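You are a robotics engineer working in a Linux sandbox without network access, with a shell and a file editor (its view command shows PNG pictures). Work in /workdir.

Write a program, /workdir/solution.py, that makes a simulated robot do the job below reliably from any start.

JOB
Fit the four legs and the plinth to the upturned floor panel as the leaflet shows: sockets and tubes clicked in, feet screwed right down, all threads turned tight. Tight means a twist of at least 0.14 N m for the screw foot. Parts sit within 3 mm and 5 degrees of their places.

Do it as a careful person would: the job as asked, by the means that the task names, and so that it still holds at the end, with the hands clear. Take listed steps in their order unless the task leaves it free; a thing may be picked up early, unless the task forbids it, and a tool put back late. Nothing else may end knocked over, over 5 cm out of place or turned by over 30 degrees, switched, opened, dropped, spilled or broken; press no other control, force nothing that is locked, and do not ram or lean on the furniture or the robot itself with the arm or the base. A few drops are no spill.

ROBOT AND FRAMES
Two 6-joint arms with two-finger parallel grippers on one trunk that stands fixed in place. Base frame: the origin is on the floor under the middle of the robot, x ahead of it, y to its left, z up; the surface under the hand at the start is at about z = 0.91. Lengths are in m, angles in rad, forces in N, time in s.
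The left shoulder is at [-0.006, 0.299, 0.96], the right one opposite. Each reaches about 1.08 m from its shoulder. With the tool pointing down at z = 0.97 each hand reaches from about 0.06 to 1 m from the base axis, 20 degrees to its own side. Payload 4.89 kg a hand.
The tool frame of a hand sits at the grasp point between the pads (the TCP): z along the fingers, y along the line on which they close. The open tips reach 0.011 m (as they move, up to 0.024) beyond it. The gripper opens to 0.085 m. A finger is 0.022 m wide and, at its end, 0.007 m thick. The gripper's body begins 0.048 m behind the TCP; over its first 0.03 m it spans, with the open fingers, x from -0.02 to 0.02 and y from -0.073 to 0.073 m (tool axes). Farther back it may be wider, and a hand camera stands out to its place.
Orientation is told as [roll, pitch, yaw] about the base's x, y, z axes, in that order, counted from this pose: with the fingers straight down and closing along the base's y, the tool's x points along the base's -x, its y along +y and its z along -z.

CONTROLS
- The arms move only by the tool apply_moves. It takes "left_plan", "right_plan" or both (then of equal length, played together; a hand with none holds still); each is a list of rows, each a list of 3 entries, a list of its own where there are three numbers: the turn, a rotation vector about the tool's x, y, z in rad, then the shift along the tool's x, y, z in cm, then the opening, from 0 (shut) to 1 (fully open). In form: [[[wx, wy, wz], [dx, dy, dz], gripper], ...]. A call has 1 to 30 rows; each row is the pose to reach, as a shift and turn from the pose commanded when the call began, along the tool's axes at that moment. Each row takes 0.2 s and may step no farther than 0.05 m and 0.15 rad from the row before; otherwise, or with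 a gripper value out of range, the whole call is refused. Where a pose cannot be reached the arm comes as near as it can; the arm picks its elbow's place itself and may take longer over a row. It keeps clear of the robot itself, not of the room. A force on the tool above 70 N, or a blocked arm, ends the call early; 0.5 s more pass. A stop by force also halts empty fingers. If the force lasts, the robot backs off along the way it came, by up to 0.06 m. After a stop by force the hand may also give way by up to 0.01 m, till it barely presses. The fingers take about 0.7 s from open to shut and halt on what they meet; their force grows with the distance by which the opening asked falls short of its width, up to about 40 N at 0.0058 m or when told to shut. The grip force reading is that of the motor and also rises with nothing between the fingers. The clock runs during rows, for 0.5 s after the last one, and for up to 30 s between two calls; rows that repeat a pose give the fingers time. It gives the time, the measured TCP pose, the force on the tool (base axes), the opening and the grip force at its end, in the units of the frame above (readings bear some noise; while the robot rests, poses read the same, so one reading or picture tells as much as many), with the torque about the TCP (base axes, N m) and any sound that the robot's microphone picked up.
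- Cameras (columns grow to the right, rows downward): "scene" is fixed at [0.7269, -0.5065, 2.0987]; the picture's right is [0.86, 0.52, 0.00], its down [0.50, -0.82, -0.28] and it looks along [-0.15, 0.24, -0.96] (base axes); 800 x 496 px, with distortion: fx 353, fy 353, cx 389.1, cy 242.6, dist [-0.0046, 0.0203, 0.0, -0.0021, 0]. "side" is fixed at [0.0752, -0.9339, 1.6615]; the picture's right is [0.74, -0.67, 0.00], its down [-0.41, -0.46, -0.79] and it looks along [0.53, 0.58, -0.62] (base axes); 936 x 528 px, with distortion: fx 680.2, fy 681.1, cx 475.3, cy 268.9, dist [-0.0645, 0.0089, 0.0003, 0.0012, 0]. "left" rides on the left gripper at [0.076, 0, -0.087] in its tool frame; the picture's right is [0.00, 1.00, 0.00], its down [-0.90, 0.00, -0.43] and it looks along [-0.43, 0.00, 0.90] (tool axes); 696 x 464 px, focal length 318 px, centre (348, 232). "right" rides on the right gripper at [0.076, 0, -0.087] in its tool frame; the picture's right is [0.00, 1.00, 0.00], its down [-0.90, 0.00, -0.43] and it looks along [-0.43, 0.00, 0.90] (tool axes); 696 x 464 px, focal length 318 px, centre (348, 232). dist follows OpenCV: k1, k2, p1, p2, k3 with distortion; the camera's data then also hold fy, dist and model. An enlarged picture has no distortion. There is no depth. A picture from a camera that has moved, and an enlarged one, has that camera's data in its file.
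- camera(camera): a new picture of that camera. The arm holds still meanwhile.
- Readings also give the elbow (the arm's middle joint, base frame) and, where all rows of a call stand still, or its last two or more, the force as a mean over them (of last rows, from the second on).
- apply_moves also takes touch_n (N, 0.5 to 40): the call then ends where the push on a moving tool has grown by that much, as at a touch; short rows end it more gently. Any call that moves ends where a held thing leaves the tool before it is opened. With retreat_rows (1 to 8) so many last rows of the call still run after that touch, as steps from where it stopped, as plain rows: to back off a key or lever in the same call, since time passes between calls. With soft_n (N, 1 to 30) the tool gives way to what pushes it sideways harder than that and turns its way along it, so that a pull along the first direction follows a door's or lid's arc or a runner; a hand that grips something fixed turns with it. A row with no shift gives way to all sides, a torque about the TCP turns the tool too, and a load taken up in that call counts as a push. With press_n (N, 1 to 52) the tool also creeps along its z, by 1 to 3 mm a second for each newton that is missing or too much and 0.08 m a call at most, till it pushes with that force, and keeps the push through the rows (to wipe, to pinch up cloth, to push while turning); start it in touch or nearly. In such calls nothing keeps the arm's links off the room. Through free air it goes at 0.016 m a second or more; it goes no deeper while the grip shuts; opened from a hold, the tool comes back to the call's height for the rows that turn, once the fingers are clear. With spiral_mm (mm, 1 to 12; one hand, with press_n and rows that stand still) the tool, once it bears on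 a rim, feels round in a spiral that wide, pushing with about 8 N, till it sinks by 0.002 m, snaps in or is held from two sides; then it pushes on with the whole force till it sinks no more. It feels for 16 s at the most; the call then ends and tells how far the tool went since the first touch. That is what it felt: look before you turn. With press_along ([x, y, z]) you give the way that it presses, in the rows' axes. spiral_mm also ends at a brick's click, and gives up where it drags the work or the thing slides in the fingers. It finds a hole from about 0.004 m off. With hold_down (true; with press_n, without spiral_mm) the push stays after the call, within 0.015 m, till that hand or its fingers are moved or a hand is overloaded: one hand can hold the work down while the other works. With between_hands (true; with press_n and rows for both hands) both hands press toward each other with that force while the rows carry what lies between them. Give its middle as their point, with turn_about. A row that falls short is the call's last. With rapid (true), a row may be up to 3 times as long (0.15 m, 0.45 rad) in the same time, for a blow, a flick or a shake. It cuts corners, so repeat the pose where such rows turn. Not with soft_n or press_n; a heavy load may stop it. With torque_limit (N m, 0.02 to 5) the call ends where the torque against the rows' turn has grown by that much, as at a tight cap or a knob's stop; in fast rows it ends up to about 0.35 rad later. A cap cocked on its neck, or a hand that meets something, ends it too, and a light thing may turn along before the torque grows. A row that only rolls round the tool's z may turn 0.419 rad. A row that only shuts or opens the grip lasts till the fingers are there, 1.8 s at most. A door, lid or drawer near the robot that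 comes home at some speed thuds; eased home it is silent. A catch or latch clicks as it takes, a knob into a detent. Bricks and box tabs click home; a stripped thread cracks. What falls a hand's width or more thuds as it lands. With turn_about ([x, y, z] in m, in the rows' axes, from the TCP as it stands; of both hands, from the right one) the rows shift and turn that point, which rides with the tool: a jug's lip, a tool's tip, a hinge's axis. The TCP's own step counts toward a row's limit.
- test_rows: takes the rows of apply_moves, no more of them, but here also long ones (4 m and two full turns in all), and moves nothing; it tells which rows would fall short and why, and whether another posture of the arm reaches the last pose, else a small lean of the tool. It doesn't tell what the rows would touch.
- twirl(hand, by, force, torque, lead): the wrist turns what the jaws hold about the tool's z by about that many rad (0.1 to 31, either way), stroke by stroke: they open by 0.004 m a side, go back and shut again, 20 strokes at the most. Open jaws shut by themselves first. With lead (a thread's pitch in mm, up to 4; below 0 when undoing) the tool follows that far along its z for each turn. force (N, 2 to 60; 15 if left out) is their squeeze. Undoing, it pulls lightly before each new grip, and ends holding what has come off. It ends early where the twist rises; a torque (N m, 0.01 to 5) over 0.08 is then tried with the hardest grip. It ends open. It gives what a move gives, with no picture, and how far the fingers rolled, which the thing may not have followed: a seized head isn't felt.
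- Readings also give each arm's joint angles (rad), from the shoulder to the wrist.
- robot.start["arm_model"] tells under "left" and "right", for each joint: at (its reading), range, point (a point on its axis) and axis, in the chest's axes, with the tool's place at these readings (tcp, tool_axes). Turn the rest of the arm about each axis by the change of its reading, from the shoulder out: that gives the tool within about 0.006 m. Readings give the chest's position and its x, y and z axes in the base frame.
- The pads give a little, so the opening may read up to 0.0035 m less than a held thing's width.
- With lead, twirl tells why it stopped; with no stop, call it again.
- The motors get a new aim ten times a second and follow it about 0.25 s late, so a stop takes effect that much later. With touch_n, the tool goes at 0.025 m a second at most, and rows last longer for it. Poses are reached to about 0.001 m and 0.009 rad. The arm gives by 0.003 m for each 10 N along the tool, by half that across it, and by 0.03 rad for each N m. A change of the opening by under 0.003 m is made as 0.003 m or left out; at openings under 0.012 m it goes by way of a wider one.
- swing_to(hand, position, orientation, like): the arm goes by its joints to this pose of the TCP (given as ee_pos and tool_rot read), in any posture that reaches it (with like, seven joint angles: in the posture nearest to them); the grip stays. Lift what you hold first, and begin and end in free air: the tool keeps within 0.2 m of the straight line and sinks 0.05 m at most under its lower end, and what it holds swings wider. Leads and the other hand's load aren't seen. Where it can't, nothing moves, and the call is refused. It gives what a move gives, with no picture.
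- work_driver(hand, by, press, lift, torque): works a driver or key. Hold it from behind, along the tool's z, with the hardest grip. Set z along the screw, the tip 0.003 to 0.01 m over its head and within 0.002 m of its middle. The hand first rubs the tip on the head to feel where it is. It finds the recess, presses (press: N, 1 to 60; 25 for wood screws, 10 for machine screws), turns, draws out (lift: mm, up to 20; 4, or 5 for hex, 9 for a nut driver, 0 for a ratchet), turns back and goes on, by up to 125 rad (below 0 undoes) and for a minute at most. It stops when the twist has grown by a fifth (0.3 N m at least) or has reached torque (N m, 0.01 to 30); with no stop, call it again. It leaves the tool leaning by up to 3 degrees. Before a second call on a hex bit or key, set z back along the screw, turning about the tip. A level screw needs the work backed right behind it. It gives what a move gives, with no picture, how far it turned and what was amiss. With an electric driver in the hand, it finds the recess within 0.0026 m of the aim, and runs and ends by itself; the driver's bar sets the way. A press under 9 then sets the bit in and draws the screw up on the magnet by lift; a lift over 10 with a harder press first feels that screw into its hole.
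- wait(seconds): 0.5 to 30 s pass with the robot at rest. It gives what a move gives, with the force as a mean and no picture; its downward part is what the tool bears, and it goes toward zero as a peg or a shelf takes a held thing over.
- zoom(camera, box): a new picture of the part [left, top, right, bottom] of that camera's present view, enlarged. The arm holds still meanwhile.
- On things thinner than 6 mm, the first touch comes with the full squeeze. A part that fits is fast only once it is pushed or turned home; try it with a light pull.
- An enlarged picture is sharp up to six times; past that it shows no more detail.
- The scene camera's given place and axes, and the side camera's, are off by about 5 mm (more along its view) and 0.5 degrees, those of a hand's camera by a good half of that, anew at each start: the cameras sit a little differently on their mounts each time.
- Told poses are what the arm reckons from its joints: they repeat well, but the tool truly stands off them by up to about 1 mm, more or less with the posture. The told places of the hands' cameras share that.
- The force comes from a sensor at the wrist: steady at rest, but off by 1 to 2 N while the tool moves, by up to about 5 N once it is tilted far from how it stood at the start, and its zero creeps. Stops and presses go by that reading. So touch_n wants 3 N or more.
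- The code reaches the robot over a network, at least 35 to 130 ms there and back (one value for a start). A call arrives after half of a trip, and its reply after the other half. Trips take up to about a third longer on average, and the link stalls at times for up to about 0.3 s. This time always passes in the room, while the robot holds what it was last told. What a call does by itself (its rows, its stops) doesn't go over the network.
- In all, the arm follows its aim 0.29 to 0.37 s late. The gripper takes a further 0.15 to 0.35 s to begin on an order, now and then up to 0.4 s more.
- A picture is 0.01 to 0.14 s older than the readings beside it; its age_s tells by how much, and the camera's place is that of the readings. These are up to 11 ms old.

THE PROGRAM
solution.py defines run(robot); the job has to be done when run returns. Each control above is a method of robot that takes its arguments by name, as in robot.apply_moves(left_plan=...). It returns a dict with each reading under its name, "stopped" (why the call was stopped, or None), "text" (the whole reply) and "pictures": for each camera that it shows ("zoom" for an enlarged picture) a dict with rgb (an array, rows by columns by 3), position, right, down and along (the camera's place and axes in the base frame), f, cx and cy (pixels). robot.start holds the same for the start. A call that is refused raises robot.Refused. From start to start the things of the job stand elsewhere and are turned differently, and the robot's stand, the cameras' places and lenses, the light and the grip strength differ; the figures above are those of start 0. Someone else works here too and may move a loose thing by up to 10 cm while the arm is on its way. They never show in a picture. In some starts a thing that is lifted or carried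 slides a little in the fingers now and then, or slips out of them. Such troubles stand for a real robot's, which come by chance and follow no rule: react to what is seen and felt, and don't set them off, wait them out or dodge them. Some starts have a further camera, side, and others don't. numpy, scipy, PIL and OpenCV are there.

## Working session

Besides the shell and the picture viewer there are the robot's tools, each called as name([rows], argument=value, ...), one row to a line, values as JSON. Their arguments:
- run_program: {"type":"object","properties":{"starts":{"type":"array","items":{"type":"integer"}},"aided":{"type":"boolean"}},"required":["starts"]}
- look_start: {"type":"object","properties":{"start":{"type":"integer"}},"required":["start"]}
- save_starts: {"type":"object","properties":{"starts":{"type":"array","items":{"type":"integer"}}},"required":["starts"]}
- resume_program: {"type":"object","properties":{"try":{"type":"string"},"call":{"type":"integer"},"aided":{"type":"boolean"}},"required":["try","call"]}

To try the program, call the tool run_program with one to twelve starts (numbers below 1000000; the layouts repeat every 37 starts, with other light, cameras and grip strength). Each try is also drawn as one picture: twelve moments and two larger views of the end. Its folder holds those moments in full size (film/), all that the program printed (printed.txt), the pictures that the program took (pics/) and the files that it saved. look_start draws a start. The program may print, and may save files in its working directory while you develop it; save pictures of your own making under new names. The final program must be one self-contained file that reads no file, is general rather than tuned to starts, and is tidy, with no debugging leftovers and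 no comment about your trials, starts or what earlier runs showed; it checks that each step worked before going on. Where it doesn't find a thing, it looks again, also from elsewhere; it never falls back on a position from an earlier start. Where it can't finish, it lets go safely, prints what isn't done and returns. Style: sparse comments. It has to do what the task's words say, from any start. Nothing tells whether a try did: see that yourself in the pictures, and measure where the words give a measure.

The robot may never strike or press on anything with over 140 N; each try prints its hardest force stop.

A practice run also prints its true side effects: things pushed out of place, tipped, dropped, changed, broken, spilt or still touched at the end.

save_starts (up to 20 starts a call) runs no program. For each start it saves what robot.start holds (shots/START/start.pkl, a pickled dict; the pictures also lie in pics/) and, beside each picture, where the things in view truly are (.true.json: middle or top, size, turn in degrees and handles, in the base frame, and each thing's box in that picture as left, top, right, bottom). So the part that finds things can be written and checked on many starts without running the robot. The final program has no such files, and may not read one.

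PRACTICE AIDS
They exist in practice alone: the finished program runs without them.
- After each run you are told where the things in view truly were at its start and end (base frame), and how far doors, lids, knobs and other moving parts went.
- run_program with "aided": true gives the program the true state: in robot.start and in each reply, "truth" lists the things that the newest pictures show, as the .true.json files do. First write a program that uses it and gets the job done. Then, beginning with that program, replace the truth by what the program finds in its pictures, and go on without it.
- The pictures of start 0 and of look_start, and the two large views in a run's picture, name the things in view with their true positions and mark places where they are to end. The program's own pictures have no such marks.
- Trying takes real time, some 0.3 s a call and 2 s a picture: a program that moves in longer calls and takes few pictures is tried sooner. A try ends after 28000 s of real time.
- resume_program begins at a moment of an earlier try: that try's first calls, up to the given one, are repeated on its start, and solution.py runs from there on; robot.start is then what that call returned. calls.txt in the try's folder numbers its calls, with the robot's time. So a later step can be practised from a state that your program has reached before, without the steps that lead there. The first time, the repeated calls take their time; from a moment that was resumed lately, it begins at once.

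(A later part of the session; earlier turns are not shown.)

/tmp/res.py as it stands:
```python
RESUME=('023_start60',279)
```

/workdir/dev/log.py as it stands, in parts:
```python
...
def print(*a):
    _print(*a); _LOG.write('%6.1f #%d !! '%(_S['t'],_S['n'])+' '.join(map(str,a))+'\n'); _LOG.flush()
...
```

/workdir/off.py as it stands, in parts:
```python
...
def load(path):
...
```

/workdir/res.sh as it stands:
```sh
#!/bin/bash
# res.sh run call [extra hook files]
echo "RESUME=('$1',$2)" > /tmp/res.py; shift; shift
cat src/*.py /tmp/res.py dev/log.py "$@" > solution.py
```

```bash
cd /workdir && cat dev/nofeet.py; grep -n "plinth\|carriage" runs/023_start60/log.txt | head -20; grep -n "plinth\|carriage\|snap" runs/023_start44/log.txt | head -24; cat src/c_vision.py
```

```text
_fa=Job.fit_all
Job.fit_all=lambda j,s: None if s is FOOT else _fa(j,s)
1:  79.0 #48 p22 plinth 0.62 [0.97, -0.15, 0.92] [0.0, -0.0, -1.09] ERR [-0.9, 1.2, 0.5] yaw -91.1/-91.0 tilt 0
102: 568.8 #263 p69 plinth 0.63 [0.97, -0.15, 0.92] [0.0, -0.0, -1.2] ERR [-0.9, 1.2, 0.5] yaw -91.2/-91.0 tilt 0
110: 613.6 #282 !! Trying again: the plinth slipped from the fingers.
112: 662.5 #301 p81 plinth 0.2 [0.83, -0.12, 0.92] [-0.0, -0.0, -16.2] ERR [-50.0, 13.7, 22.5] yaw -106.2/-106.0 tilt 30
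113: 698.6 #313 p85 plinth 0.21 [0.83, -0.13, 0.91] [-0.0, 0.0, -15.9] ERR [-44.2, 9.0, 13.5] yaw -105.9/-106.0 tilt 30
114: 725.4 #324 p89 plinth 0.25 [0.8, -0.13, 0.94] [-0.0, -0.0, -6.8] ERR [-71.7, 13.8, 40.5] yaw -96.8/-106.0 tilt 30
115: 725.4 #324 !! Trying again: the plinth was not found standing.
117: 765.0 #340 p95 plinth 0.19 [0.83, -0.13, 0.92] [-0.0, 0.0, -16.7] ERR [-49.8, 12.6, 22.5] yaw -106.7/-106.0 tilt 30
118: 801.0 #352 p99 plinth 0.2 [0.83, -0.13, 0.91] [-0.0, -0.0, -15.8] ERR [-44.6, 7.9, 13.5] yaw -105.8/-106.0 tilt 30
119: 827.7 #363 p103 plinth 0.23 [0.81, -0.11, 0.94] [-0.0, -0.0, -12.5] ERR [-63.1, 30.9, 40.5] yaw -102.5/-106.0 tilt 30
120: 827.7 #363 !! Trying again: the plinth was not found standing.
122: 869.1 #379 p109 plinth 0.2 [0.83, -0.12, 0.92] [-0.0, 0.0, -16.9] ERR [-50.3, 12.9, 22.5] yaw -106.9/-106.0 tilt 30
123: 904.7 #391 p113 plinth 0.2 [0.83, -0.13, 0.91] [0.0, -0.0, -15.7] ERR [-44.8, 8.0, 13.5] yaw -105.7/-106.0 tilt 30
124: 931.5 #402 p117 plinth 0.23 [0.8, -0.13, 0.94] [-0.0, 0.0, -6.5] ERR [-72.0, 13.1, 40.5] yaw -96.5/-106.0 tilt 30
125: 931.5 #402 !! Trying again: the plinth was not found standing.
127: 971.1 #418 p123 plinth 0.2 [0.83, -0.12, 0.92] [-0.0, 0.0, -16.9] ERR [-49.9, 13.1, 22.5] yaw -106.9/-106.0 tilt 30
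128:1007.4 #430 p127 plinth 0.21 [0.83, -0.13, 0.91] [-0.0, 0.0, -15.9] ERR [-44.1, 8.8, 13.5] yaw -105.9/-106.0 tilt 30
129:1034.1 #441 p131 plinth 0.25 [0.81, -0.11, 0.94] [-0.0, -0.0, -11.5] ERR [-65.2, 32.4, 40.5] yaw -101.5/-106.0 tilt 30
130:1034.1 #441 !! Trying again: the plinth was not found standing.
132:1075.7 #457 p137 plinth 0.19 [0.83, -0.13, 0.92] [-0.0, -0.0, -16.1] ERR [-50.4, 12.3, 22.5] yaw -106.1/-106.0 tilt 30
1:  74.6 #47 p22 plinth 0.51 [0.89, 0.07, 0.92] [0.0, 0.0, 168.2] ERR [0.5, -0.3, 0.5] yaw 78.2/78.0 tilt 0
15: 137.0 #66 p26 TEXT heard: snap
16: 137.0 #66 p26 press 48 [-10.1, -0.1, 37.9] 966.8 sounds=heard: snap
26: 179.0 #89 p31 TEXT heard: snap
27: 179.0 #89 p31 press 48 [-4.1, 1.7, 35.6] 967.2 sounds=heard: snap
38: 219.1 #112 p36 TEXT heard: snap
39: 219.1 #112 p36 press 48 [-1.4, 5.1, 38.0] 965.7 sounds=heard: snap
48: 270.8 #135 p41 TEXT heard: snap
49: 270.8 #135 p41 press 32 [4.9, 1.8, 18.1] 966.5 sounds=heard: snap
60: 320.5 #159 p46 TEXT heard: snap
61: 320.5 #159 p46 press 48 [-4.9, 6.1, 24.7] 1046.6 sounds=heard: snap
71: 364.2 #181 p51 TEXT heard: snap
72: 364.2 #181 p51 press 48 [1.0, 1.9, 35.6] 1029.7 sounds=heard: snap
82: 413.5 #204 p56 TEXT heard: snap
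83: 413.5 #204 p56 press 48 [4.4, -0.5, 35.9] 1002.8 sounds=heard: snap
93: 459.6 #226 p61 TEXT heard: snap
94: 459.6 #226 p61 press 48 [-2.5, 1.2, 31.0] 1022.0 sounds=heard: snap
96: 487.1 #243 p67 plinth 0.53 [0.89, 0.07, 0.92] [0.0, -0.0, 168.2] ERR [0.7, 0.5, 0.5] yaw 78.2/78.0 tilt 0
102: 520.9 #254 p68 lowered plinth 0.26 [0.8, 0.4, -4.4]
104: 548.8 #271 p74 plinth 0.64 [0.52, -0.0, 0.94] [0.0, -0.0, 11.5] ERR [1.2, -0.4, 0.5] yaw -78.5/-78.0 tilt 0
114: 619.0 #307 p86 plinth 0.64 [0.52, -0.0, 0.94] [0.0, -0.0, 11.5] ERR [0.9, -0.4, 0.5] yaw -78.5/-78.0 tilt 0
124: 689.2 #343 p98 plinth 0.63 [0.52, -0.0, 0.94] [0.0, -0.0, 11.6] ERR [1.1, -0.1, 0.5] yaw -78.4/-78.0 tilt 0
134: 759.2 #379 p110 plinth 0.63 [0.52, -0.0, 0.94] [0.0, -0.0, 11.5] ERR [1.0, -0.2, 0.5] yaw -78.5/-78.0 tilt 0
144: 829.5 #415 p122 plinth 0.63 [0.52, -0.0, 0.94] [0.0, -0.0, 11.5] ERR [0.9, -0.2, 0.5] yaw -78.5/-78.0 tilt 0

# ---------------------------------------------------------------- pictures

CAMERA = pose((0.076, 0, -0.087), axes(np.array([-0.4309, 0, 0.9024]), EY))


# How a thing's edge shows on the way out: weights of brightening, darkening and warming.
TONES = {'hole': (14, -14, 0), 'dark': (13, 8, 16), 'grey': (0, 0, 20), 'board': (8, 8, 20)}


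def nudge(T, change):
    return T @ pose(change[:3]) @ turn(change[3:])


class Picture:
    def __init__(self, data, arm=None, other=None):
        self.rgb = data['rgb'].astype(np.float32)
        self.size = np.array(self.rgb.shape[1::-1])
        self.f = np.array([data['f'], data.get('fy', data['f'])])
        self.centre = np.array([data['cx'], data['cy']]) - 0.5
        self.dist = data.get('dist')
        self.told = pose(data['position'], axes(np.array(data['along']), np.array(data['right'])))
        self.arm = arm
        self.aim(arm.lens if arm else np.zeros(6))
        self.fingers = np.zeros(self.rgb.shape[:2], np.uint8)
        if arm:
            self.mask_fingers(self.told @ inv(CAMERA), arm.gap)
        if other:
            self.mask_fingers(other.T, other.gap)
            for ball in np.concatenate(other.balls(other.T, other.gap)):
                if ball[3] > 0.0105 and (ball[:3] - self.eye) @ self.T[:3, 2] > ball[3]:
                    self.paint(self.fingers, ball[:3] + ball[3] * heading(np.arange(12) * np.pi / 6) @ axes(ball[:3] - self.eye, self.T[:3, 0]).T)

    def mask_fingers(self, tool, gap):
        for side in (1, -1):
            balls = finger_balls(gap, side)
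            boxes = balls[:, None, :3] + grid([-1, 1], [-1, 1], [-1, 1]) * (balls[:, None, 3:] + 0.0015)
            for group in (boxes[:27], boxes[[12, 14, 24, 26, 27, 28]], boxes[27:]):
                self.paint(self.fingers, place(tool, group.reshape(-1, 3)))
        self.paint(self.fingers, place(tool, Solid((0, 0, -0.064), (0.021, 0.06, 0.009)).corners))

    def aim(self, lens):
        self.T = nudge(self.told, lens)
        self.eye = self.T[:3, 3]

    def project(self, points):
        v = (points - self.eye) @ self.T[:3, :3]
        xy = v[..., :2] / np.maximum(v[..., 2:], 0.01)
        if self.dist is not None:
            k1, k2, p1, p2, k3 = self.dist
            r2 = np.minimum((xy * xy).sum(-1, keepdims=True), 2)
            xy = xy * (1 + r2 * (k1 + r2 * (k2 + r2 * k3)) + 2 * (xy @ [p2, p1])[..., None]) + r2 * [p2, p1]
        return xy * self.f + self.centre

    def scale(self, point):
        return self.f[0] / max((point - self.eye) @ self.T[:3, 2], 0.02)

    def paint(self, mask, corners):
        uv = np.clip(self.project(corners), -4000, 4000)
        cv2.fillConvexPoly(mask, cv2.convexHull((uv * 16).astype(np.int32)), 1, shift=4)

    def cover(self, bodies):
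        mask = np.zeros_like(self.fingers)
        for body in bodies:
            for piece in body.shape.pieces:
                self.paint(mask, place(body.T, piece))
        return mask

    def pick(self, image, uv, outside=0):
        u, v = np.rint(uv[..., 0]).astype(int), np.rint(uv[..., 1]).astype(int)
        inside = (u >= 0) & (v >= 0) & (u < self.size[0]) & (v < self.size[1])
        return np.where(inside, image[v * inside, u * inside], outside)

    def sample(self, image, uv):
        return cv2.remap(image, uv.astype(np.float32), None, cv2.INTER_LINEAR, borderMode=cv2.BORDER_REPLICATE)

    def shows(self, points):
        return self.pick(self.fingers, self.project(points), 1) == 0

    @cached_property
    def warmth(self):
        """Red over blue: high on wood, low on everything that belongs to the job."""
        smooth = np.log(cv2.GaussianBlur(self.rgb, (0, 0), 1.2) + 6)
        return smooth[..., 0] - smooth[..., 2]

    @cached_property
    def light(self):
        return np.log(cv2.GaussianBlur(self.rgb.mean(2), (0, 0), 0.8) + 40)

    def outline(self, body):
        """Points on the body's outline, and its outward direction there in the picture."""
        points, normals = [np.zeros((0, 3))], [np.zeros((0, 2))]
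        if body.shape.facing and body.shape.facing * unit(self.eye - body.middle) @ body.T[:3, 2] < 0.25:
            return points[0], normals[0]
        for piece in body.shape.pieces:
            corners = place(body.T, piece)
            uv = self.project(corners)
            hull = cv2.convexHull(uv.astype(np.float32), returnPoints=False)[:, 0]
            side = uv[np.roll(hull, -1)] - uv[hull]
            length = np.r_[0, np.cumsum(norm(side, axis=1))]
            count = int(np.clip(length[-1] / 3, 4, 240))
            marks = (np.arange(count) + 0.5) * length[-1] / count
            i = np.clip(np.searchsorted(length, marks) - 1, 0, len(hull) - 1)
            t = ((marks - length[i]) / np.maximum(length[i + 1] - length[i], 1e-9))[:, None]
            points.append(corners[hull[i]] * (1 - t) + corners[np.roll(hull, -1)[i]] * t)
            normals.append(unit(side[i][:, ::-1] * [1, -1]))
        points, normals = np.concatenate(points), np.concatenate(normals)
        if len(body.shape.pieces) == 1:
            return points, normals
        free = self.pick(self.cover([body]), self.project(points) + 2.5 * normals) == 0
        return points[free], normals[free]

    def in_view(self, points, normals, hidden, screens):
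        """Which outline points are clear of the hidden pixels and not behind one of the screens."""
        uv = self.project(points)
        free = np.all([self.pick(hidden, uv + offset * normals, 1) == 0 for offset in (-3, 0, 4)], 0)
        rays = points + np.geomspace(0.006, 0.11, 10)[:, None, None] * unit(self.eye - points)
        for body in screens:
            free &= body.distance(rays).min(0) > 0
        return free

    def edges(self, body, hidden, reach, screens=()):
        """Outline points in view, their normals, how far out the edge lies (px) and how clear it is."""
        points, normals = self.outline(body)
        free = self.in_view(points, normals, hidden, screens)
        points, normals = points[free], normals[free]
        if len(points) < 5:
            return None
        offsets = span(reach + 1, 0.5)
        across = self.project(points)[:, None] + offsets[:, None] * normals[:, None]
        light, warmth = (p[:, 2:] - p[:, :-2] for p in (self.sample(self.light, across), self.sample(self.warmth, across)))
        brighter, darker, warmer = TONES[body.shape.tone]
        rise, offsets = np.where(light > 0, brighter, -darker) * light + warmer * warmth, offsets[1:-1]
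        peaks = (rise[:, 1:-1] >= rise[:, :-2]) & (rise[:, 1:-1] > rise[:, 2:])
        best = 1 + (peaks * rise[:, 1:-1].clip(0) * np.exp(-(offsets[1:-1] / reach) ** 2)).argmax(1)
        before, top, after = (rise[np.arange(len(best)), best + k] for k in (-1, 0, 1))
        found = offsets[best] + np.clip(0.25 * (after - before) / np.maximum(2 * top - before - after, 1e-6), -0.5, 0.5)
        return points, normals, found, np.clip(top, 0, 1) * peaks.any(1)


def robust_step(J, offsets, weights, drift, spread, scatter):
    """The change that explains the offsets best, with outliers discounted and a prior spread."""
    J, step = J * spread, np.zeros(len(spread))
    for width in (3 * scatter, 1.5 * scatter, scatter, scatter):
        w = weights / (1 + ((offsets - J @ step) / width) ** 2) / 2
        step = np.linalg.solve(J.T @ (J * w[:, None]) + np.eye(len(spread)), J.T @ (w * offsets) - drift / spread)
    return step * spread


def edge_slopes(picture, points, normals, frame):
    """How far the outline moves outward in the picture for each shift and turn in the frame."""
    directions = frame[:3, :3].T[:, None]
    moves = np.concatenate([np.broadcast_to(directions, (3, len(points), 3)), np.cross(directions, points - frame[:3, 3])])
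    return ((picture.project(points + 1e-5 * moves) - picture.project(points)) * normals).sum(-1).T / 1e-5


def fit(pictures, shapes, T, spread, others=(), reaches=(0.008, 0.005, 0.003, 0.002), frame=None):
    """Moves the shapes' pose onto their edges; gives it and the share of the outline that agrees.

    spread: how far the pose may shift along and turn about the frame's axes.
    """
    if frame is None:
        frame = pose(place(T, shapes[0].middle[None])[0])
    offset, drift, spread = inv(frame) @ T, np.zeros(6), np.maximum(spread, 1e-6)
    hidden = [p.fingers | p.cover(b for b in others if b.shape.tone == 'dark') for p in pictures]
    screens = [b for b in others if b.shape.tone != 'dark']
    shapes = list(shapes) + shapes[0].mouths
    agreement = 0
    for reach in reaches:
        T, rows = nudge(frame, drift) @ offset, []
        for picture, mask in zip(pictures, hidden):
            pixels = float(np.clip(reach * picture.scale(frame[:3, 3]), 2, 30))
            for shape in shapes:
                darker = [Body(s, T) for s in shapes if s.tone == 'dark' and shape is BOARD]
                found = picture.edges(Body(shape, T), mask | picture.cover(darker) if darker else mask, pixels, screens)
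                if found:
                    J = edge_slopes(picture, found[0], found[1], pose(drift[:3] @ frame[:3, :3].T) @ frame)
                    rows.append(np.c_[J, found[2], found[3], np.full(len(J), max(pixels / 4, 0.6))])
        if not rows:
            return T, 0
        rows = np.concatenate(rows)
        step = robust_step(rows[:, :6], rows[:, 6], rows[:, 7], drift, spread, rows[:, 8])
        drift = drift + step
        miss = rows[:, 6] - rows[:, :6] @ step
        agreement = (rows[:, 7] * np.exp(-0.5 * (miss / (2 * rows[:, 8])) ** 2)).sum() / (len(rows) + 10)
    return nudge(frame, drift) @ offset, agreement


def calibrate(pictures, panel):
    """Finds how each hand camera sits on its mount, together with the panel, from the holes."""
    arms = list(dict.fromkeys(p.arm for p in pictures))
    spread = np.r_[[0.01, 0.01, 1e-6, 1e-6, 1e-6, 0.03], np.tile([0.003] * 3 + [0.006] * 3, len(arms))]
    drift = np.zeros(len(spread))
    for shape, reach in [(PANEL, 12), (PANEL, 8), (PANEL, 5), (BORES, 5), (BORES, 3), (BORES, 2), (BORES, 2)]:
        blocks = []
        for picture in pictures:
            found = picture.edges(Body(shape, nudge(panel, drift[:6])), picture.fingers, reach)
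            if found:
                J, column = np.zeros((len(found[0]), len(spread))), 6 + 6 * arms.index(picture.arm)
                J[:, :6] = edge_slopes(picture, found[0], found[1], panel)
                J[:, column:column + 6] = -edge_slopes(picture, found[0], found[1], picture.T)
                blocks.append(np.c_[J, found[2], found[3]])
        if not blocks:
            return panel, 0
        rows = np.concatenate(blocks)
        bias = np.median(rows[:, -2]) if shape is BORES else 0
        drift += robust_step(rows[:, :-2], rows[:, -2] - bias, rows[:, -1], drift, spread, reach / 4)
        for i, arm in enumerate(arms):
            arm.lens = drift[6 + 6 * i:12 + 6 * i].copy()
        for picture in pictures:
            picture.aim(picture.arm.lens)
    return nudge(panel, drift[:6]), np.mean(rows[:, -1] * (np.abs(rows[:, -2] - bias) < 1))


def plate_scores(pictures, corner, sides, poses, band, shade=0.0):
    """How well a grey rectangle in each pose stands out against wood: by being cooler or, with shade, darker."""
    t = np.linspace(0.06, 0.94, 10)[:, None]
    a, b = np.array(sides)
    rim = corner + np.array([t * a, t * a + b, t * b, t * b + a])
    outward = np.array([-unit(b), unit(b), -unit(a), unit(a)])[:, None] * band
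    scores = np.zeros(len(poses))
    for p in pictures:
        tone = np.where(p.fingers, np.nan, p.warmth + shade * p.light)
        for part in np.array_split(np.arange(len(poses)), 1 + len(poses) // 4000):
            inner, outer = (p.pick(tone, p.project(place(poses[part], (rim + k * outward).reshape(-1, 3))), np.nan) for k in (-1, 1))
            scores[part] += np.nan_to_num(np.clip((outer - inner) / 0.3, -1, 1)).mean(1) / len(pictures)
    return scores


def plate_search(pictures, corner, sides, poses, band, shade=0.0):
    scores = plate_scores(pictures, corner, sides, poses, band, shade)
    return poses[scores.argmax()], scores.max()


def layouts(T, dx, dy, yaw):
    g = grid(dx, dy, yaw)
    return pose(T[:3, 3] + g * [1, 1, 0]) @ turn(EZ, g[:, 2]) @ pose(R=T[:3, :3])


def find_panel(pictures, near, reach, swing):
    corner, sides = np.array([-0.150, -0.182, 0]), (0.300 * EX, 0.364 * EY)
    T, _ = plate_search(pictures, corner, sides, layouts(near, span(reach, 0.015), span(reach, 0.015), span(swing, 0.1)), 0.016)
    T, score = plate_search(pictures, corner, sides, layouts(T, span(0.015, 0.003), span(0.015, 0.003), span(0.1, 0.02)), 0.007)
    return T, score


def blue_bar(pictures, panel):
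    """How much bluer than the panel the place of the bar beside FRONT is."""
    strip = grid(np.arange(0.110, 0.145, 0.001), np.r_[-0.14:-0.06:0.005, 0.06:0.14:0.005], [0])
    total = 0
    for p in pictures:
        uv = p.project(place(panel, strip))
        warmth = np.where(p.shows(place(panel, strip)), p.pick(p.warmth, uv), 0).reshape(35, -1)
        total += (np.median(warmth, 0) - warmth.min(0)).mean()
    return total


def find_tray(pictures, panel):
    """The tray lies about under the panel; its holders show as light blocks with dark holes."""
    holes = grid([0.123, -0.098], [0.26, 0.35, -0.26, -0.35], [0.017])
    rims = holes[:, None] + heading(np.arange(8) * np.pi / 4) * 0.019
    poses = layouts(pose(panel[:3, 3] * [1, 1, 0] + TRAY_Z * EZ), span(0.11, 0.003), span(0.11, 0.003), span(0.06, 0.015))
    ground = grid(span(0.36, 0.002), span(0.54, 0.002), [0])
    views = []
    for p in pictures:
        points = ground + panel[:3, 3]
        red = np.log(p.pick(cv2.GaussianBlur(p.rgb[..., 0], (0, 0), 1), p.project(points)) + 8)
        red = red.reshape(361, -1).astype(np.float32)
        ring = np.min([np.roll(red, d, (0, 1)) for d in np.rint((rims[0] - holes[0])[:, :2] / 0.002).astype(int)], 0)
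        views.append(np.where(p.shows(points).reshape(red.shape), np.clip(ring - red, 0, 0.5), 0))
    spots = cv2.GaussianBlur(np.sum(views, 0), (0, 0), 2)
    cells = np.rint((place(poses, holes)[..., :2] - panel[:2, 3] + [0.36, 0.54]) / 0.002).astype(int)
    scores = np.sqrt(spots[cells[..., 0], cells[..., 1]]).sum(1)
    return poses[(scores - 3 * norm(poses[:, :2, 3] - panel[:2, 3], axis=1)).argmax()]


def find_leaflet(pictures, panel):
    lean = turn(EY, 0.42)
    corner, sides = -0.21 * EY, (0.42 * EY, 0.29 * lean[:3, 2])
    near = pose(panel[:3, 3] * [1, 1, 0] + [0.35, -0.5, TABLE_Z]) @ turn(EZ, -0.2)
    T, _ = plate_search(pictures, corner, sides, layouts(near, span(0.22, 0.015), span(0.22, 0.015), span(0.6, 0.08)), 0.02)
    return T @ lean



def inward(mask):
    return cv2.distanceTransform(mask.astype(np.uint8), cv2.DIST_L2, 3)


def dark_depth(picture, ground, greys):
    """How far each pixel lies inside a patch that may be a part (px, below 0 outside, nan if unknown)."""
    scale, free = picture.scale(ground.mean(0)), picture.fingers == 0
    seen = picture.pick(picture.warmth, picture.project(ground[picture.shows(ground)]))
    cool = free & (picture.warmth < (np.percentile(seen, 80) if len(seen) else 0.5) - 0.25)
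    backdrop = cool & (inward(inward(cool) < 0.04 * scale) < 0.046 * scale)
    light = np.log(cv2.GaussianBlur(picture.rgb.mean(2), (0, 0), 1) + 5)
    regions = [free & (inward(picture.cover([body]) == 0) < 2.5) for body in greys]
    grey = np.any(regions, 0)
    wood, tone, size = (free & ~backdrop & ~grey).astype(np.float32), light + 6 * picture.warmth, (int(0.15 * scale) | 1,) * 2
    patch = tone < cv2.blur(tone * wood, size) / (cv2.blur(wood, size) + 1e-6) - 0.9
    for region in regions:
        if region.any():
            patch[region] = light[region] < np.median(light[region]) - 0.55
    patch = cv2.morphologyEx((patch & free).astype(np.uint8), cv2.MORPH_OPEN, np.ones((3, 3)))
    patch = cv2.morphologyEx(patch, cv2.MORPH_CLOSE, np.ones((5, 5)))
    depth = inward(patch) - inward(patch == 0)
    return np.where(free & (grey | ~backdrop), depth - 0.5 * np.sign(depth), np.nan)


def attitudes(shape):
    """Poses with the shape's middle at the origin and its axis in all directions."""
    steps = [(0, 1), (25, 8), (47, 12), (70, 16), (90, 18), (110, 16), (145, 8), (180, 1)]
    directions = np.concatenate([leaning(rad(np.full(n, tilt)), np.arange(n) * 2 * np.pi / n) for tilt, n in steps])
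    if shape is TUBE:
        directions = np.r_[[EZ], leaning(rad(np.full(18, 90)), np.arange(18) * np.pi / 18), directions[9:21]]
    return pose(R=axes(directions, np.array([0.83, 0.55, 0.07]))) @ pose(-shape.middle)


def guesses(pictures, depths, seed, shape):
    """The attitudes and places near the seed whose outlines follow the patches best."""
    poses = attitudes(shape)
    corners = place(poses, shape.corners)
    reach = (0.025, 0.01) if shape is TUBE else (0.015, 0.015)
    bearings = turn(EZ, np.arctan2(poses[:, 1, 2], poses[:, 0, 2]))
    shifts = place(bearings, grid(span(reach[0], 0.005), span(reach[1], 0.005), [0, 0.008, 0.017, 0.026]))
    middles = seed * [1, 1, 0] + (TABLE_Z - corners[..., 2].min(1))[:, None] * EZ
    corners = corners + middles[:, None]
    cost = np.zeros(shifts.shape[:2])
    for picture, depth in zip(pictures, depths):
        extreme = (picture.project(corners) @ heading(np.arange(16) * np.pi / 8)[:, :2].T).argmax(1)
        rim = np.take_along_axis(corners, extreme[..., None], 1)
        if shape is TUBE:
            rim = np.concatenate([rim, (rim + np.roll(rim, 1, 1)) / 2], 1)
        inside = picture.pick(depth, picture.project(rim[:, None] + shifts[:, :, None]), np.nan) / picture.scale(seed)
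        cost += np.nan_to_num(np.where(inside > 0, np.minimum(inside, 0.005), np.minimum(-inside, 0.012)), nan=0.003).mean(-1)
    return [(cost[i, k] / len(pictures), shape, pose(middles[i] + shifts[i, k]) @ poses[i]) for i, k in enumerate(cost.argmin(1))]


def fit_part(pictures, part, others, reaches=(0.009, 0.006, 0.004, 0.002)):
    T, agreement = fit(pictures, [part.shape], part.T, [0.01, 0.01, 0.01, 0.25, 0.25, 0], others, reaches, part.T @ pose(part.shape.middle))
    return Body(part.shape, T), agreement


def by_rings(pictures, tube, others=()):
    """The tube turned and slid so that its three light rings are at the top end, and how clear they are."""
    marks = np.arange(-0.02, 0.134, 0.0005)
    response = np.zeros(len(marks))
    for picture in pictures:
        eye = place(inv(tube.T), picture.eye[None])[0]
        around = 0.0155 * heading(np.arctan2(eye[1], eye[0]) + span(0.7, 0.1))
        uv = picture.project(place(tube.T, around[:, None] + marks[:, None] * EZ))
        seen = picture.pick(picture.fingers | picture.cover(b for b in others if b.shape.tone == 'dark'), uv, 1) == 0
        light = picture.sample(np.log(picture.rgb.mean(2) + 10), uv)
        profile = np.where(seen.sum(0) > 4, (light * seen).sum(0) / seen.sum(0).clip(1), np.nan)
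        rings, gaps, beside = ([np.roll(profile, k) for k in ks] for ks in ((-8, 0, 8), (-4, 4), (-13, 13)))
        contrast = np.nan_to_num(np.min(rings, 0) - (np.mean(gaps, 0) + np.max(beside, 0)) / 2).clip(0, 0.25)
        response += np.max([np.roll(contrast, k) - 0.005 * abs(k) for k in range(-3, 4)], 0) / len(pictures)
    near_end = np.abs(np.abs(marks - tube.shape.middle[2]) - 0.0473) < 0.022
    best = (response * near_end).argmax()
    flip = turn(EX, np.pi * (marks[best] < tube.shape.middle[2]))
    return Body(TUBE, tube.T @ along(EZ, marks[best]) @ flip @ along(EZ, 0.0097 - TUBE.height)), response[best]


def filling(pictures, depths, part, others):
    """The share of the part's outline that has a dark patch inside it and none outside."""
    marks = []
    for picture, depth in zip(pictures, depths):
        points, normals = picture.outline(part)
        uv, step = picture.project(points), 0.004 * picture.scale(part.middle) * normals
        inner, outer = (np.nan_to_num(np.sign(picture.pick(depth, uv + k * step, np.nan))) for k in (-1, 1))
        outer[picture.pick(picture.cover(b for b in others if b.shape.tone == 'dark'), uv + step) > 0] = -1
        free = picture.in_view(points, normals, picture.fingers, [b for b in others if b.shape.tone != 'dark'])
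        marks.append(np.where(free, np.where(inner < 0, -1, inner * (1 - outer) / 2), 0.2))
    return np.concatenate(marks).mean()


def overlap(a, b):
    balls = a.shape.balls
    return -(b.distance(place(a.T, balls[:, :3])) - balls[:, 3]).min()


def find_parts(pictures, centre, half, known):
    """The loose parts within that distance of the centre, each with a score."""
    ground = centre * [1, 1, 0] + grid(span(half[0], 0.004), span(half[1], 0.004), [TRAY_Z])
    depths = [dark_depth(p, ground[::7], [b for b in known if b.shape is PANEL]) for p in pictures]
    points = ground[:, None] + np.array([0.006, 0.018, 0.03, 0.045])[:, None] * EZ
    inside = np.array([p.pick(d, p.project(points), np.nan) / p.scale(centre) for p, d in zip(pictures, depths)])
    thick = np.where((~np.isnan(inside)).sum(0) >= 2, np.nan_to_num(inside, nan=1).min(0), 0)
    points, thick, found = points[thick > 0.008], thick[thick > 0.008], []
    apart = np.all([b.distance(points) > 0.004 for b in known if b.shape is not TRAY], 0)
    points, thick = points[apart], thick[apart]
    for _ in range(60):
        if not len(points):
            break
        seed = points[thick.argmax()]
        apart = norm((points - seed)[:, :2], axis=1) > 0.02
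        points, thick = points[apart], thick[apart]
        found += [g for shape in PARTS for g in sorted(guesses(pictures, depths, seed, shape), key=lambda g: g[0])[:6]]
    tried, scored = [], []
    for cost, shape, T in sorted(found, key=lambda g: g[0]):
        part = Body(shape, T)
        near = [(c, b) for c, b in tried if norm(b.middle - part.middle) < 0.022]
        if cost > min([0.0048] + [c + 0.0013 for c, _ in near]) or len(near) >= 8 or any(
                b.shape is shape and b.T[:3, 2] @ T[:3, 2] > 0.92 for _, b in near):
            continue
        tried.append((cost, part))
        part, agreement = fit_part(pictures, part, known)
        scored.append((agreement + filling(pictures, depths, part, known), part))
    parts = []
    for _, part in sorted(scored, key=lambda s: -s[0]):
        if all(overlap(part, b) < 0.006 for b in parts + known if b.shape is not TRAY):
            parts.append(part)
    scored = []
    for part in parts:
        others = known + [b for b in parts if b is not part]
        ringed, clear = by_rings(pictures, part, others) if part.shape is TUBE else (part, 1)
        part, agreement = fit_part(pictures, ringed if clear > 0.03 else part, others, (0.003, 0.002, 0.002))
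        scored.append((agreement + filling(pictures, depths, part, others) - 0.4 * (clear < 0.03), part))
    return scored


def fit_plinth(pictures, T, others, spread=(0.01, 0.01, 0, 0, 0, 0.05), reaches=(0.016, 0.012, 0.008, 0.005, 0.003, 0.002)):
    """The plinth's pose, and how well both its outline and its clips agree."""
    T, agreement = fit(pictures, PLINTH, T, spread, others, reaches)
    return T, min(agreement, fit(pictures, PLINTH[1:], T, np.full(6, 0.001), others + [Body(BOARD, T)], (0.003, 0.002))[1])


def find_plinth(pictures, centre, floors, reach, others):
    """The upright plinth near that place on one of the floors, whichever way it faces, and how well it agrees."""
    corner, sides, fits = -0.2 * EY, (0.4 * EY, BOARD_TOP * EZ), []
    poses = layouts(pose((*centre[:2], floors[0])), span(reach, 0.015), span(reach, 0.02), span(0.45, 0.075))
    scores = [plate_scores(pictures, corner, sides, poses, 0.02, shade) for shade in (0, 0.6)]
    for i in (0, 1, 0, 1, 0, 1):
        board = poses[scores[i].argmax()]
        for score in scores:
            score[norm(poses[:, :3, 3] - board[:3, 3], axis=1) < 0.025] = -1
        board, _ = plate_search(pictures, corner, sides, layouts(board, span(0.016, 0.004), span(0.02, 0.005), span(0.08, 0.02)), 0.01, 0.6 * i)
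        fits += [fit_plinth(pictures, at_height(board, z) @ turn(EZ, angle) @ along(EX, -BOARD_X), others)
                 for z in floors for angle in (0, np.pi)]
        if max(f[1] for f in fits) > 0.45:
            break
    return max(fits, key=lambda f: f[1])
```

```bash
cd /workdir && sed -n 96,112p runs/023_start60/log.txt | cut -c1-200; ./res.sh 023_start60 246 dev/nofeet.py; sed -n 236,250p runs/023_start60/calls.txt | cut -c1-120; cat runs/027_start60/log.txt | cut -c1-200 | head -30
```

```text
 516.5 #240 p63 lowered 4 [0.24, 0.54, 2.24] [0.1, -0.3, 1.9]
 517.7 #241 p63 press 32 [-2.2, 2.0, 14.0] 1054.7
 519.0 #242 p63 press 48 [-2.2, 1.5, 24.7] 1054.3
 520.1 #243 p63 TEXT heard: snap
 520.1 #243 p63 press 50 [-2.5, 4.2, 31.3] 1053.1 sounds=heard: snap
 540.2 #252 p65 panel 0.74 [-0.97, -0.12] PERR [-1.6, 0.4]
 568.8 #263 p69 plinth 0.63 [0.97, -0.15, 0.92] [0.0, -0.0, -1.2] ERR [-0.9, 1.2, 0.5] yaw -91.2/-91.0 tilt 0
 575.7 #267 p71 panel 0.85 [1.06, 1.93] PERR [-2.5, 0.3]
 575.7 #267 p71 target 0.68 [-0.48, -1.12, -0.65] PERR [-1.5, 2.2]
 581.0 #271 p73 panel 0.78 [0.66, -0.98] PERR [-1.9, 1.1]
 581.0 #271 p73 target 0.67 [0.32, 0.24, -0.74] PERR [-1.3, 0.1]
 596.5 #276 p75 standing 0.46 [0.09, -0.74, -0.0] [0.0, -0.0, 0.09] ERR [-0.8, 0.5, 0.5] yaw -91.1/-91.0 tilt 0
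 602.6 #278 p75 gripped [41.7, 41.7] [-4.6, 5.8, 3.8] [0.7, -2.8, 0.4]
 604.8 #279 p75 STOP stopped in row 8 (right hand): the held thing left the tool; the commanded pose is now the measured one
 613.6 #282 !! Trying again: the plinth slipped from the fingers.
 634.1 #290 p77 panel 0.6 [-2.2, -0.53] PERR [-1.4, 0.6]
 662.5 #301 p81 plinth 0.2 [0.83, -0.12, 0.92] [-0.0, -0.0, -16.2] ERR [-50.0, 13.7, 22.5] yaw -106.2/-106.0 tilt 30
236 506.9 s apply_moves
237 507.0 s camera
238 510.9 s apply_moves
239 512.0 s apply_moves
240 516.5 s apply_moves
241 517.7 s apply_moves
242 519.0 s apply_moves
243 520.1 s apply_moves
244 521.3 s apply_moves
245 523.0 s apply_moves
246 524.2 s apply_moves
247 528.9 s apply_moves
248 533.3 s apply_moves
249 533.3 s camera
250 539.0 s apply_moves
   0.0 #279 !! left 0.0409 [ 0.924 -0.019  1.088] [ 0.8  4.1 -0.2] [-0.23 -0.09  0.6 ]
   0.0 #279 !! right 0.0 [ 0.92  -0.282  1.089] [-0.7 -0.8 -0.9] [ 0.13 -0.14  0.03]
   0.0 #280 !! [([0.939, -0.15, 1.04], -98.0, 29)]
   0.0 #281 !! [([0.939, -0.15, 1.04], -98.0, 29)]
   0.0 #282 !! [([0.939, -0.15, 1.04], -98.0, 29)]
 610.7 #283 !! left 0.0409 [ 0.924 -0.019  1.088] [-2.3  3.7 -0.6] [-0.04  0.17  0.07]
 610.7 #283 !! right 0.0 [ 0.919 -0.282  1.089] [ 0.  -0.9 -0.4] [ 0.11 -0.03  0.06]
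 610.7 #284 !! [([0.939, -0.15, 1.04], -98.0, 29)]
 610.7 #285 !! [([0.939, -0.15, 1.04], -98.0, 29)]
 610.7 #286 !! [([0.939, -0.15, 1.04], -98.0, 29)]
 610.7 #286 !! end t=611 calls 286 pics 6 cpu 1
```

resume_program(try="023_start60", call=246, aided=true)

```text
start 60: the program ran to its end; ended at 661 s after 66 calls; force stops 0; side effects: none; picture: runs/028_start60/film.png
truly, at the start (base frame, m): unit floor panel middle [0.739, -0.15, 0.928], turned -90.0 degrees; plinth board middle [1.003, -0.153, 0.991], turned -91.0 degrees; leg socket middle [0.596, 0.092, 0.941], turned -136.0 degrees; leg socket middle [0.64, 0.255, 0.938], turned -175.0 degrees; leg socket middle [0.583, -0.485, 0.94], turned -20.0 degrees; leg socket middle [0.67, -0.575, 0.932], turned -17.0 degrees; leg tube middle [0.708, 0.111, 0.935], turned -120.0 degrees; leg tube middle [0.779, 0.135, 0.935], turned 149.0 degrees; leg tube middle [0.713, -0.419, 0.935], turned -114.0 degrees; leg tube middle [0.765, -0.569, 0.932], turned -90.0 degrees; screw foot middle [0.931, 0.17, 0.929], turned 70.0 degrees; screw foot middle [0.86, 0.327, 0.935], turned -153.0 degrees; screw foot middle [0.822, -0.496, 0.945], turned -140.0 degrees; screw foot middle [0.782, -0.406, 0.944], turned 16.0 degrees
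truly, at the end (base frame, m): unit floor panel middle [0.74, -0.15, 0.928], turned -90.0 degrees; plinth board middle [0.811, -0.149, 1.009], turned -90.0 degrees; leg socket middle [0.634, -0.02, 0.948], turned -178.0 degrees; leg socket middle [0.784, -0.02, 0.948], turned 91.0 degrees; leg socket middle [0.634, -0.28, 0.948], turned 114.0 degrees; leg socket middle [0.784, -0.28, 0.948], turned 66.0 degrees; leg tube middle [0.634, -0.02, 1.0], turned 151.0 degrees; leg tube middle [0.784, -0.02, 1.0], turned 151.0 degrees; leg tube middle [0.634, -0.28, 1.0], turned -177.0 degrees; leg tube middle [0.784, -0.28, 1.0], turned -77.0 degrees; screw foot middle [0.931, 0.17, 0.929], turned 70.0 degrees; screw foot middle [0.86, 0.327, 0.935], turned -153.0 degrees; screw foot middle [0.822, -0.496, 0.945], turned -140.0 degrees; screw foot middle [0.782, -0.406, 0.944], turned 16.0 degrees
Not done: foot 1, foot 2, foot 3, foot 4.
end t=661 calls 312 pics 24 cpu 6
```

```bash
cd /workdir && cut -c1-220 runs/028_start60/log.txt
```

```text
 538.5 #252 p2 panel 0.7 [-1.17, -0.33] PERR [-1.6, 0.4]
 567.1 #263 p6 plinth 0.62 [0.97, -0.15, 0.92] [0.0, -0.0, -1.03] ERR [-0.4, 1.2, 0.5] yaw -91.0/-91.0 tilt 0
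 574.0 #267 p8 panel 0.85 [0.79, 1.93] PERR [-2.7, 0.1]
 574.0 #267 p8 target 0.68 [-0.35, -1.04, -0.77] PERR [-1.9, 2.0]
 579.4 #271 p10 panel 0.77 [0.98, -0.85] PERR [-2.3, 1.0]
 579.4 #271 p10 target 0.68 [0.1, 0.29, -0.66] PERR [-1.3, 0.1]
 579.4 #271 p10 carriage 1.31 left right [42.0, 42.0] onto_tubes=True
 593.1 #276 p12 standing 0.5 [-0.34, -0.39, -0.0] [0.0, -0.0, 0.07] ERR [-0.8, 0.9, 0.5] yaw -91.0/-91.0 tilt 0
 599.2 #279 p12 gripped [41.7, 41.7] [-2.8, 3.4, 2.9] [0.4, -2.3, 1.7]
 603.5 #281 p12 STOP stopped in row 6 (right hand): the held thing left the tool; the commanded pose is now the measured one
 606.7 #285 p14 swung 0.73 [1.6, -22.6, -1.5] ERR [0.7, 0.6, -2.2] yaw -86.7/-91.0 tilt 22
 606.7 #285 p14 regrip [inf, 1.3, 0.9, 0.6, 0.3, 0.0, 0.3, 0.8, inf, inf, inf]
 610.7 #288 p16 standing 0.54 [0.24, 0.46, 0.88] [-0.18, 0.67, -0.16] ERR [1.6, 1.3, -1.9] yaw -86.7/-91.0 tilt 22
 615.9 #290 p16 regripped 41.7 [2.1, -2.5, 0.1]
 619.5 #291 p16 swung back [-1.8, -3.8, -5.3] [-1.5, 6.1, 1.1]
 621.4 #294 p18 hangs 0.6 [-2.33, 0.08, -2.01] [-0.32, 0.3, -0.13] ERR [-1.7, 0.7, -1.2] yaw -90.0/-90.0 tilt 2
 621.4 #294 p18 top 0.7 [0.45, -1.73]
 621.4 #294 p18 top 0.68 [-0.19, 0.77]
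 622.9 #297 p20 hangs 0.57 [3.0, -1.6, -1.8] [0.61, 1.79, -0.03] ERR [0.9, -0.5, -3.7] yaw -90.0/-90.0 tilt 2
 622.9 #297 p20 top 0.75 [1.21, -1.3]
 622.9 #297 p20 top 0.62 [0.26, 0.8]
 630.3 #299 p20 lowered plinth -5.0 [-5.0, 7.5, 6.4] [-0.1, -5.7, -3.1] [-0.33, 0.15, 0.13] [0.13, -0.18, -0.64]
 649.4 #307 p22 panel 0.81 [-1.67, -0.5] PERR [-1.6, 0.5]
 657.4 #311 p24 panel 0.83 [1.0, 0.01] PERR [-3.3, 0.0]
 657.4 #311 p24 plinth on 0.79 [0.77, 1.33, -2.37] [-0.07, -0.62, -0.56] 1.18 ERR [-0.0, 0.1, -1.6] yaw -90.6/-90.0 tilt 0
 661.0 #312 !! Not done: foot 1, foot 2, foot 3, foot 4.
 661.0 #312 !! end t=661 calls 312 pics 24 cpu 6
```

```bash
cd /workdir && ./res.sh 023_start44 229 dev/nofeet.py
```

```text
(no output)
```

resume_program(try="023_start44", call=229, aided=true)

```text
start 44: the program ran to its end; ended at 597 s after 59 calls; force stops 0; side effects: none; picture: runs/029_start44/film.png
truly, at the start (base frame, m): unit floor panel middle [0.589, -0.1, 0.928], turned -90.0 degrees; plinth board middle [0.866, 0.079, 0.991], turned 78.0 degrees; leg socket middle [0.491, 0.16, 0.947], turned -90.0 degrees; leg socket middle [0.447, 0.244, 0.941], turned -112.0 degrees; leg socket middle [0.491, -0.36, 0.947], turned -90.0 degrees; leg socket middle [0.424, -0.463, 0.938], turned -17.0 degrees; leg tube middle [0.622, 0.195, 0.935], turned 52.0 degrees; leg tube middle [0.632, 0.26, 0.935], turned -75.0 degrees; leg tube middle [0.632, -0.394, 0.935], turned -38.0 degrees; leg tube middle [0.601, -0.45, 0.976], turned -90.0 degrees; screw foot middle [0.712, 0.16, 0.945], turned -90.0 degrees; screw foot middle [0.574, 0.315, 0.935], turned -98.0 degrees; screw foot middle [0.781, -0.489, 0.929], turned -103.0 degrees; screw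 foot middle [0.673, -0.463, 0.945], turned -31.0 degrees; leg parts board middle [0.589, -0.1, 0.925], turned -90.0 degrees
truly, at the end (base frame, m): unit floor panel middle [0.589, -0.1, 0.928], turned -90.0 degrees; plinth board middle [0.659, -0.099, 1.009], turned -90.0 degrees; leg socket middle [0.633, 0.03, 0.948], turned -152.0 degrees; leg socket middle [0.483, 0.029, 0.948], turned -160.0 degrees; leg socket middle [0.633, -0.23, 0.948], turned -3.0 degrees; leg socket middle [0.483, -0.231, 0.948], turned 6.0 degrees; leg tube middle [0.633, 0.03, 1.0], turned 150.0 degrees; leg tube middle [0.483, 0.029, 1.0], turned 45.0 degrees; leg tube middle [0.633, -0.23, 1.0], turned -60.0 degrees; leg tube middle [0.483, -0.231, 1.0], turned -19.0 degrees; screw foot middle [0.712, 0.16, 0.945], turned -90.0 degrees; screw foot middle [0.575, 0.315, 0.935], turned -98.0 degrees; screw foot middle [0.781, -0.489, 0.929], turned -103.0 degrees; screw foot middle [0.673, -0.463, 0.945], turned -31.0 degrees
Not done: foot 1, foot 2, foot 3, foot 4.
end t=597 calls 288 pics 19 cpu 7
```

```bash
cd /workdir && cut -c1-220 runs/029_start44/log.txt
```

```text
 467.7 #233 p2 panel 0.79 [-0.38, -1.49] PERR [-0.5, -0.5]
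 487.3 #243 p6 plinth 0.54 [0.89, 0.07, 0.92] [0.0, 0.0, 168.1] ERR [0.6, 0.4, 0.5] yaw 78.1/78.0 tilt 0
 498.4 #248 p8 panel 0.71 [1.32, 1.62] PERR [-0.8, -2.0]
 498.4 #248 p8 target 0.68 [-0.92, -0.69, -0.57] PERR [0.5, -0.4]
 507.6 #253 p10 panel 0.83 [2.35, 0.52] PERR [-0.4, -1.1]
 507.6 #253 p10 target 0.67 [-1.5, 1.0, -0.9] PERR [1.9, -0.6]
 507.6 #253 p10 carriage 1.7 left [20.0] onto_tubes=True
 515.4 #256 p11 standing 0.47 [-1.35, -2.94, -0.0] [0.0, -0.0, 0.02] ERR [-0.8, -2.6, 0.5] yaw 78.2/78.0 tilt 0
 522.9 #259 p11 gripped [16.0] [0.1, -0.4, -0.5]
 550.3 #267 p13 make way [-1.0, 0.0, 0.0] [30.0, 30.0, 30.0] 20.0
 569.3 #274 p15 hangs 0.73 [2.19, -2.76, -2.95] [0.13, -1.32, 0.02] ERR [1.1, -1.0, -2.8] yaw -89.8/-90.0 tilt 0
 569.3 #274 p15 top 0.83 [0.69, 0.55]
 569.3 #274 p15 top 0.86 [0.94, -0.29]
 578.0 #276 p15 lowered plinth -1.29 [-1.0, 0.2, -5.5] [-0.24, -0.03, 0.04]
 589.9 #283 p17 panel 0.82 [-0.57, -1.58] PERR [-0.3, -0.5]
 594.2 #287 p19 panel 0.68 [2.33, 1.1] PERR [-0.9, -2.1]
 594.2 #287 p19 plinth on 0.74 [-2.28, 1.84, -1.22] [-0.19, -0.88, 0.49] 4.3 ERR [1.3, -0.2, -0.3] yaw -89.9/-90.0 tilt 0
 597.4 #288 !! Not done: foot 1, foot 2, foot 3, foot 4.
 597.4 #288 !! end t=597 calls 288 pics 19 cpu 7
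```

```bash
cd /workdir; python3 -c "
import json,glob
f=glob.glob('shots/0/pics/*scene*.true.json')[0]
d=json.load(open(f)); print(type(d), d.keys() if isinstance(d,dict) else '')
t=d['things'] if isinstance(d,dict) else d
for x in t[:3]: print(x)
for k in d:
    if k!='things': print(k,d[k])
"
```

```text
<class 'dict'> dict_keys(['time_s', 'things'])
{'name': 'unit floor panel', 'centre': [0.574, -0.046, 0.928], 'size': [0.364, 0.301, 0.018], 'yaw': -90.0, 'tilt': 0, 'foot_top_z': [0.919, 0.937], 'box': [356, 147, 480, 271]}
{'name': 'plinth board', 'centre': [0.852, -0.024, 0.991], 'size': [0.4, 0.083, 0.145], 'yaw': -83.0, 'tilt': 0, 'foot_top_z': [0.919, 1.064], 'box': [470, 176, 536, 297]}
{'name': 'leg socket', 'centre': [0.483, 0.204, 0.947], 'size': [0.058, 0.058, 0.043], 'yaw': -89.0, 'tilt': 0, 'foot_top_z': [0.926, 0.969], 'box': [423, 131, 439, 147]}
time_s 0.0
```

View /workdir/start0/pics/000_side.png

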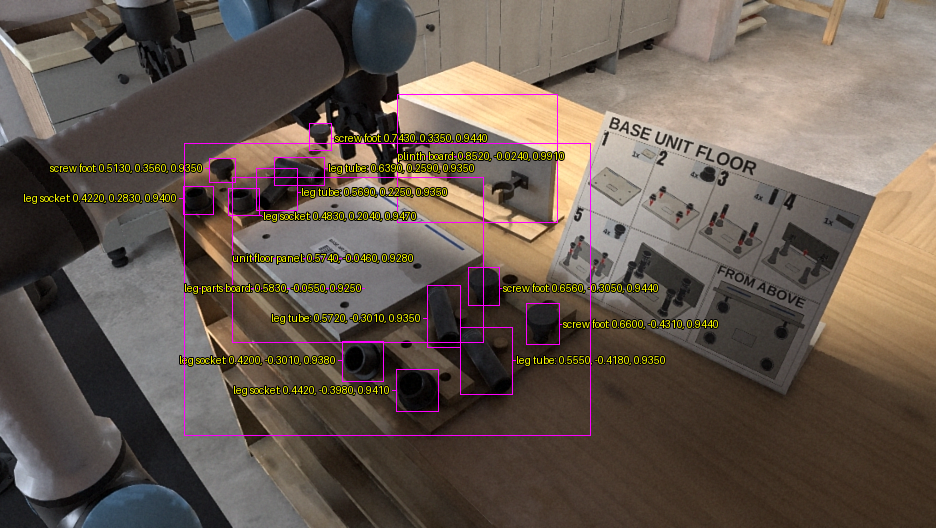

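```bash
cd /workdir && ls start0/pics; python3 -c "
import json
for c in ('side','scene'):
  d=json.load(open('start0/pics/000_%s.json'%c)); print(d)
"; ls runs/029_start44 runs/029_start44/film
```

```text
000_left.json
000_left.png
000_right.json
000_right.png
000_scene.json
000_scene.png
000_side.json
000_side.png
{'position': [0.0752, -0.9339, 1.6615], 'right': [0.7411, -0.6714, 0.0], 'down': [-0.4144, -0.4574, -0.7868], 'along': [0.5283, 0.5831, -0.6172], 'f': 680.2, 'cx': 475.3, 'cy': 268.9, 'fy': 681.1, 'dist': [-0.0645, 0.0089, 0.0003, 0.0012, 0], 'model': 'radial', 'age_s': 0.104}
{'position': [0.7269, -0.5065, 2.0987], 'right': [0.8558, 0.5173, 0.0], 'down': [0.4964, -0.8213, -0.2813], 'along': [-0.1455, 0.2407, -0.9596], 'f': 353.0, 'cx': 389.1, 'cy': 242.6, 'fy': 353.0, 'dist': [-0.0046, 0.0203, 0.0, -0.0021, 0], 'model': 'radial', 'age_s': 0.074}
runs/029_start44:
calls.txt
film
film.png
log.txt
pics
pics.pkl
printed.txt
solution.py
states.pkl

runs/029_start44/film:
00_0s.png
01_36s.png
02_62s.png
03_96s.png
04_134s.png
05_172s.png
06_218s.png
07_271s.png
08_342s.png
09_406s.png
10_502s.png
11_597s.png
```

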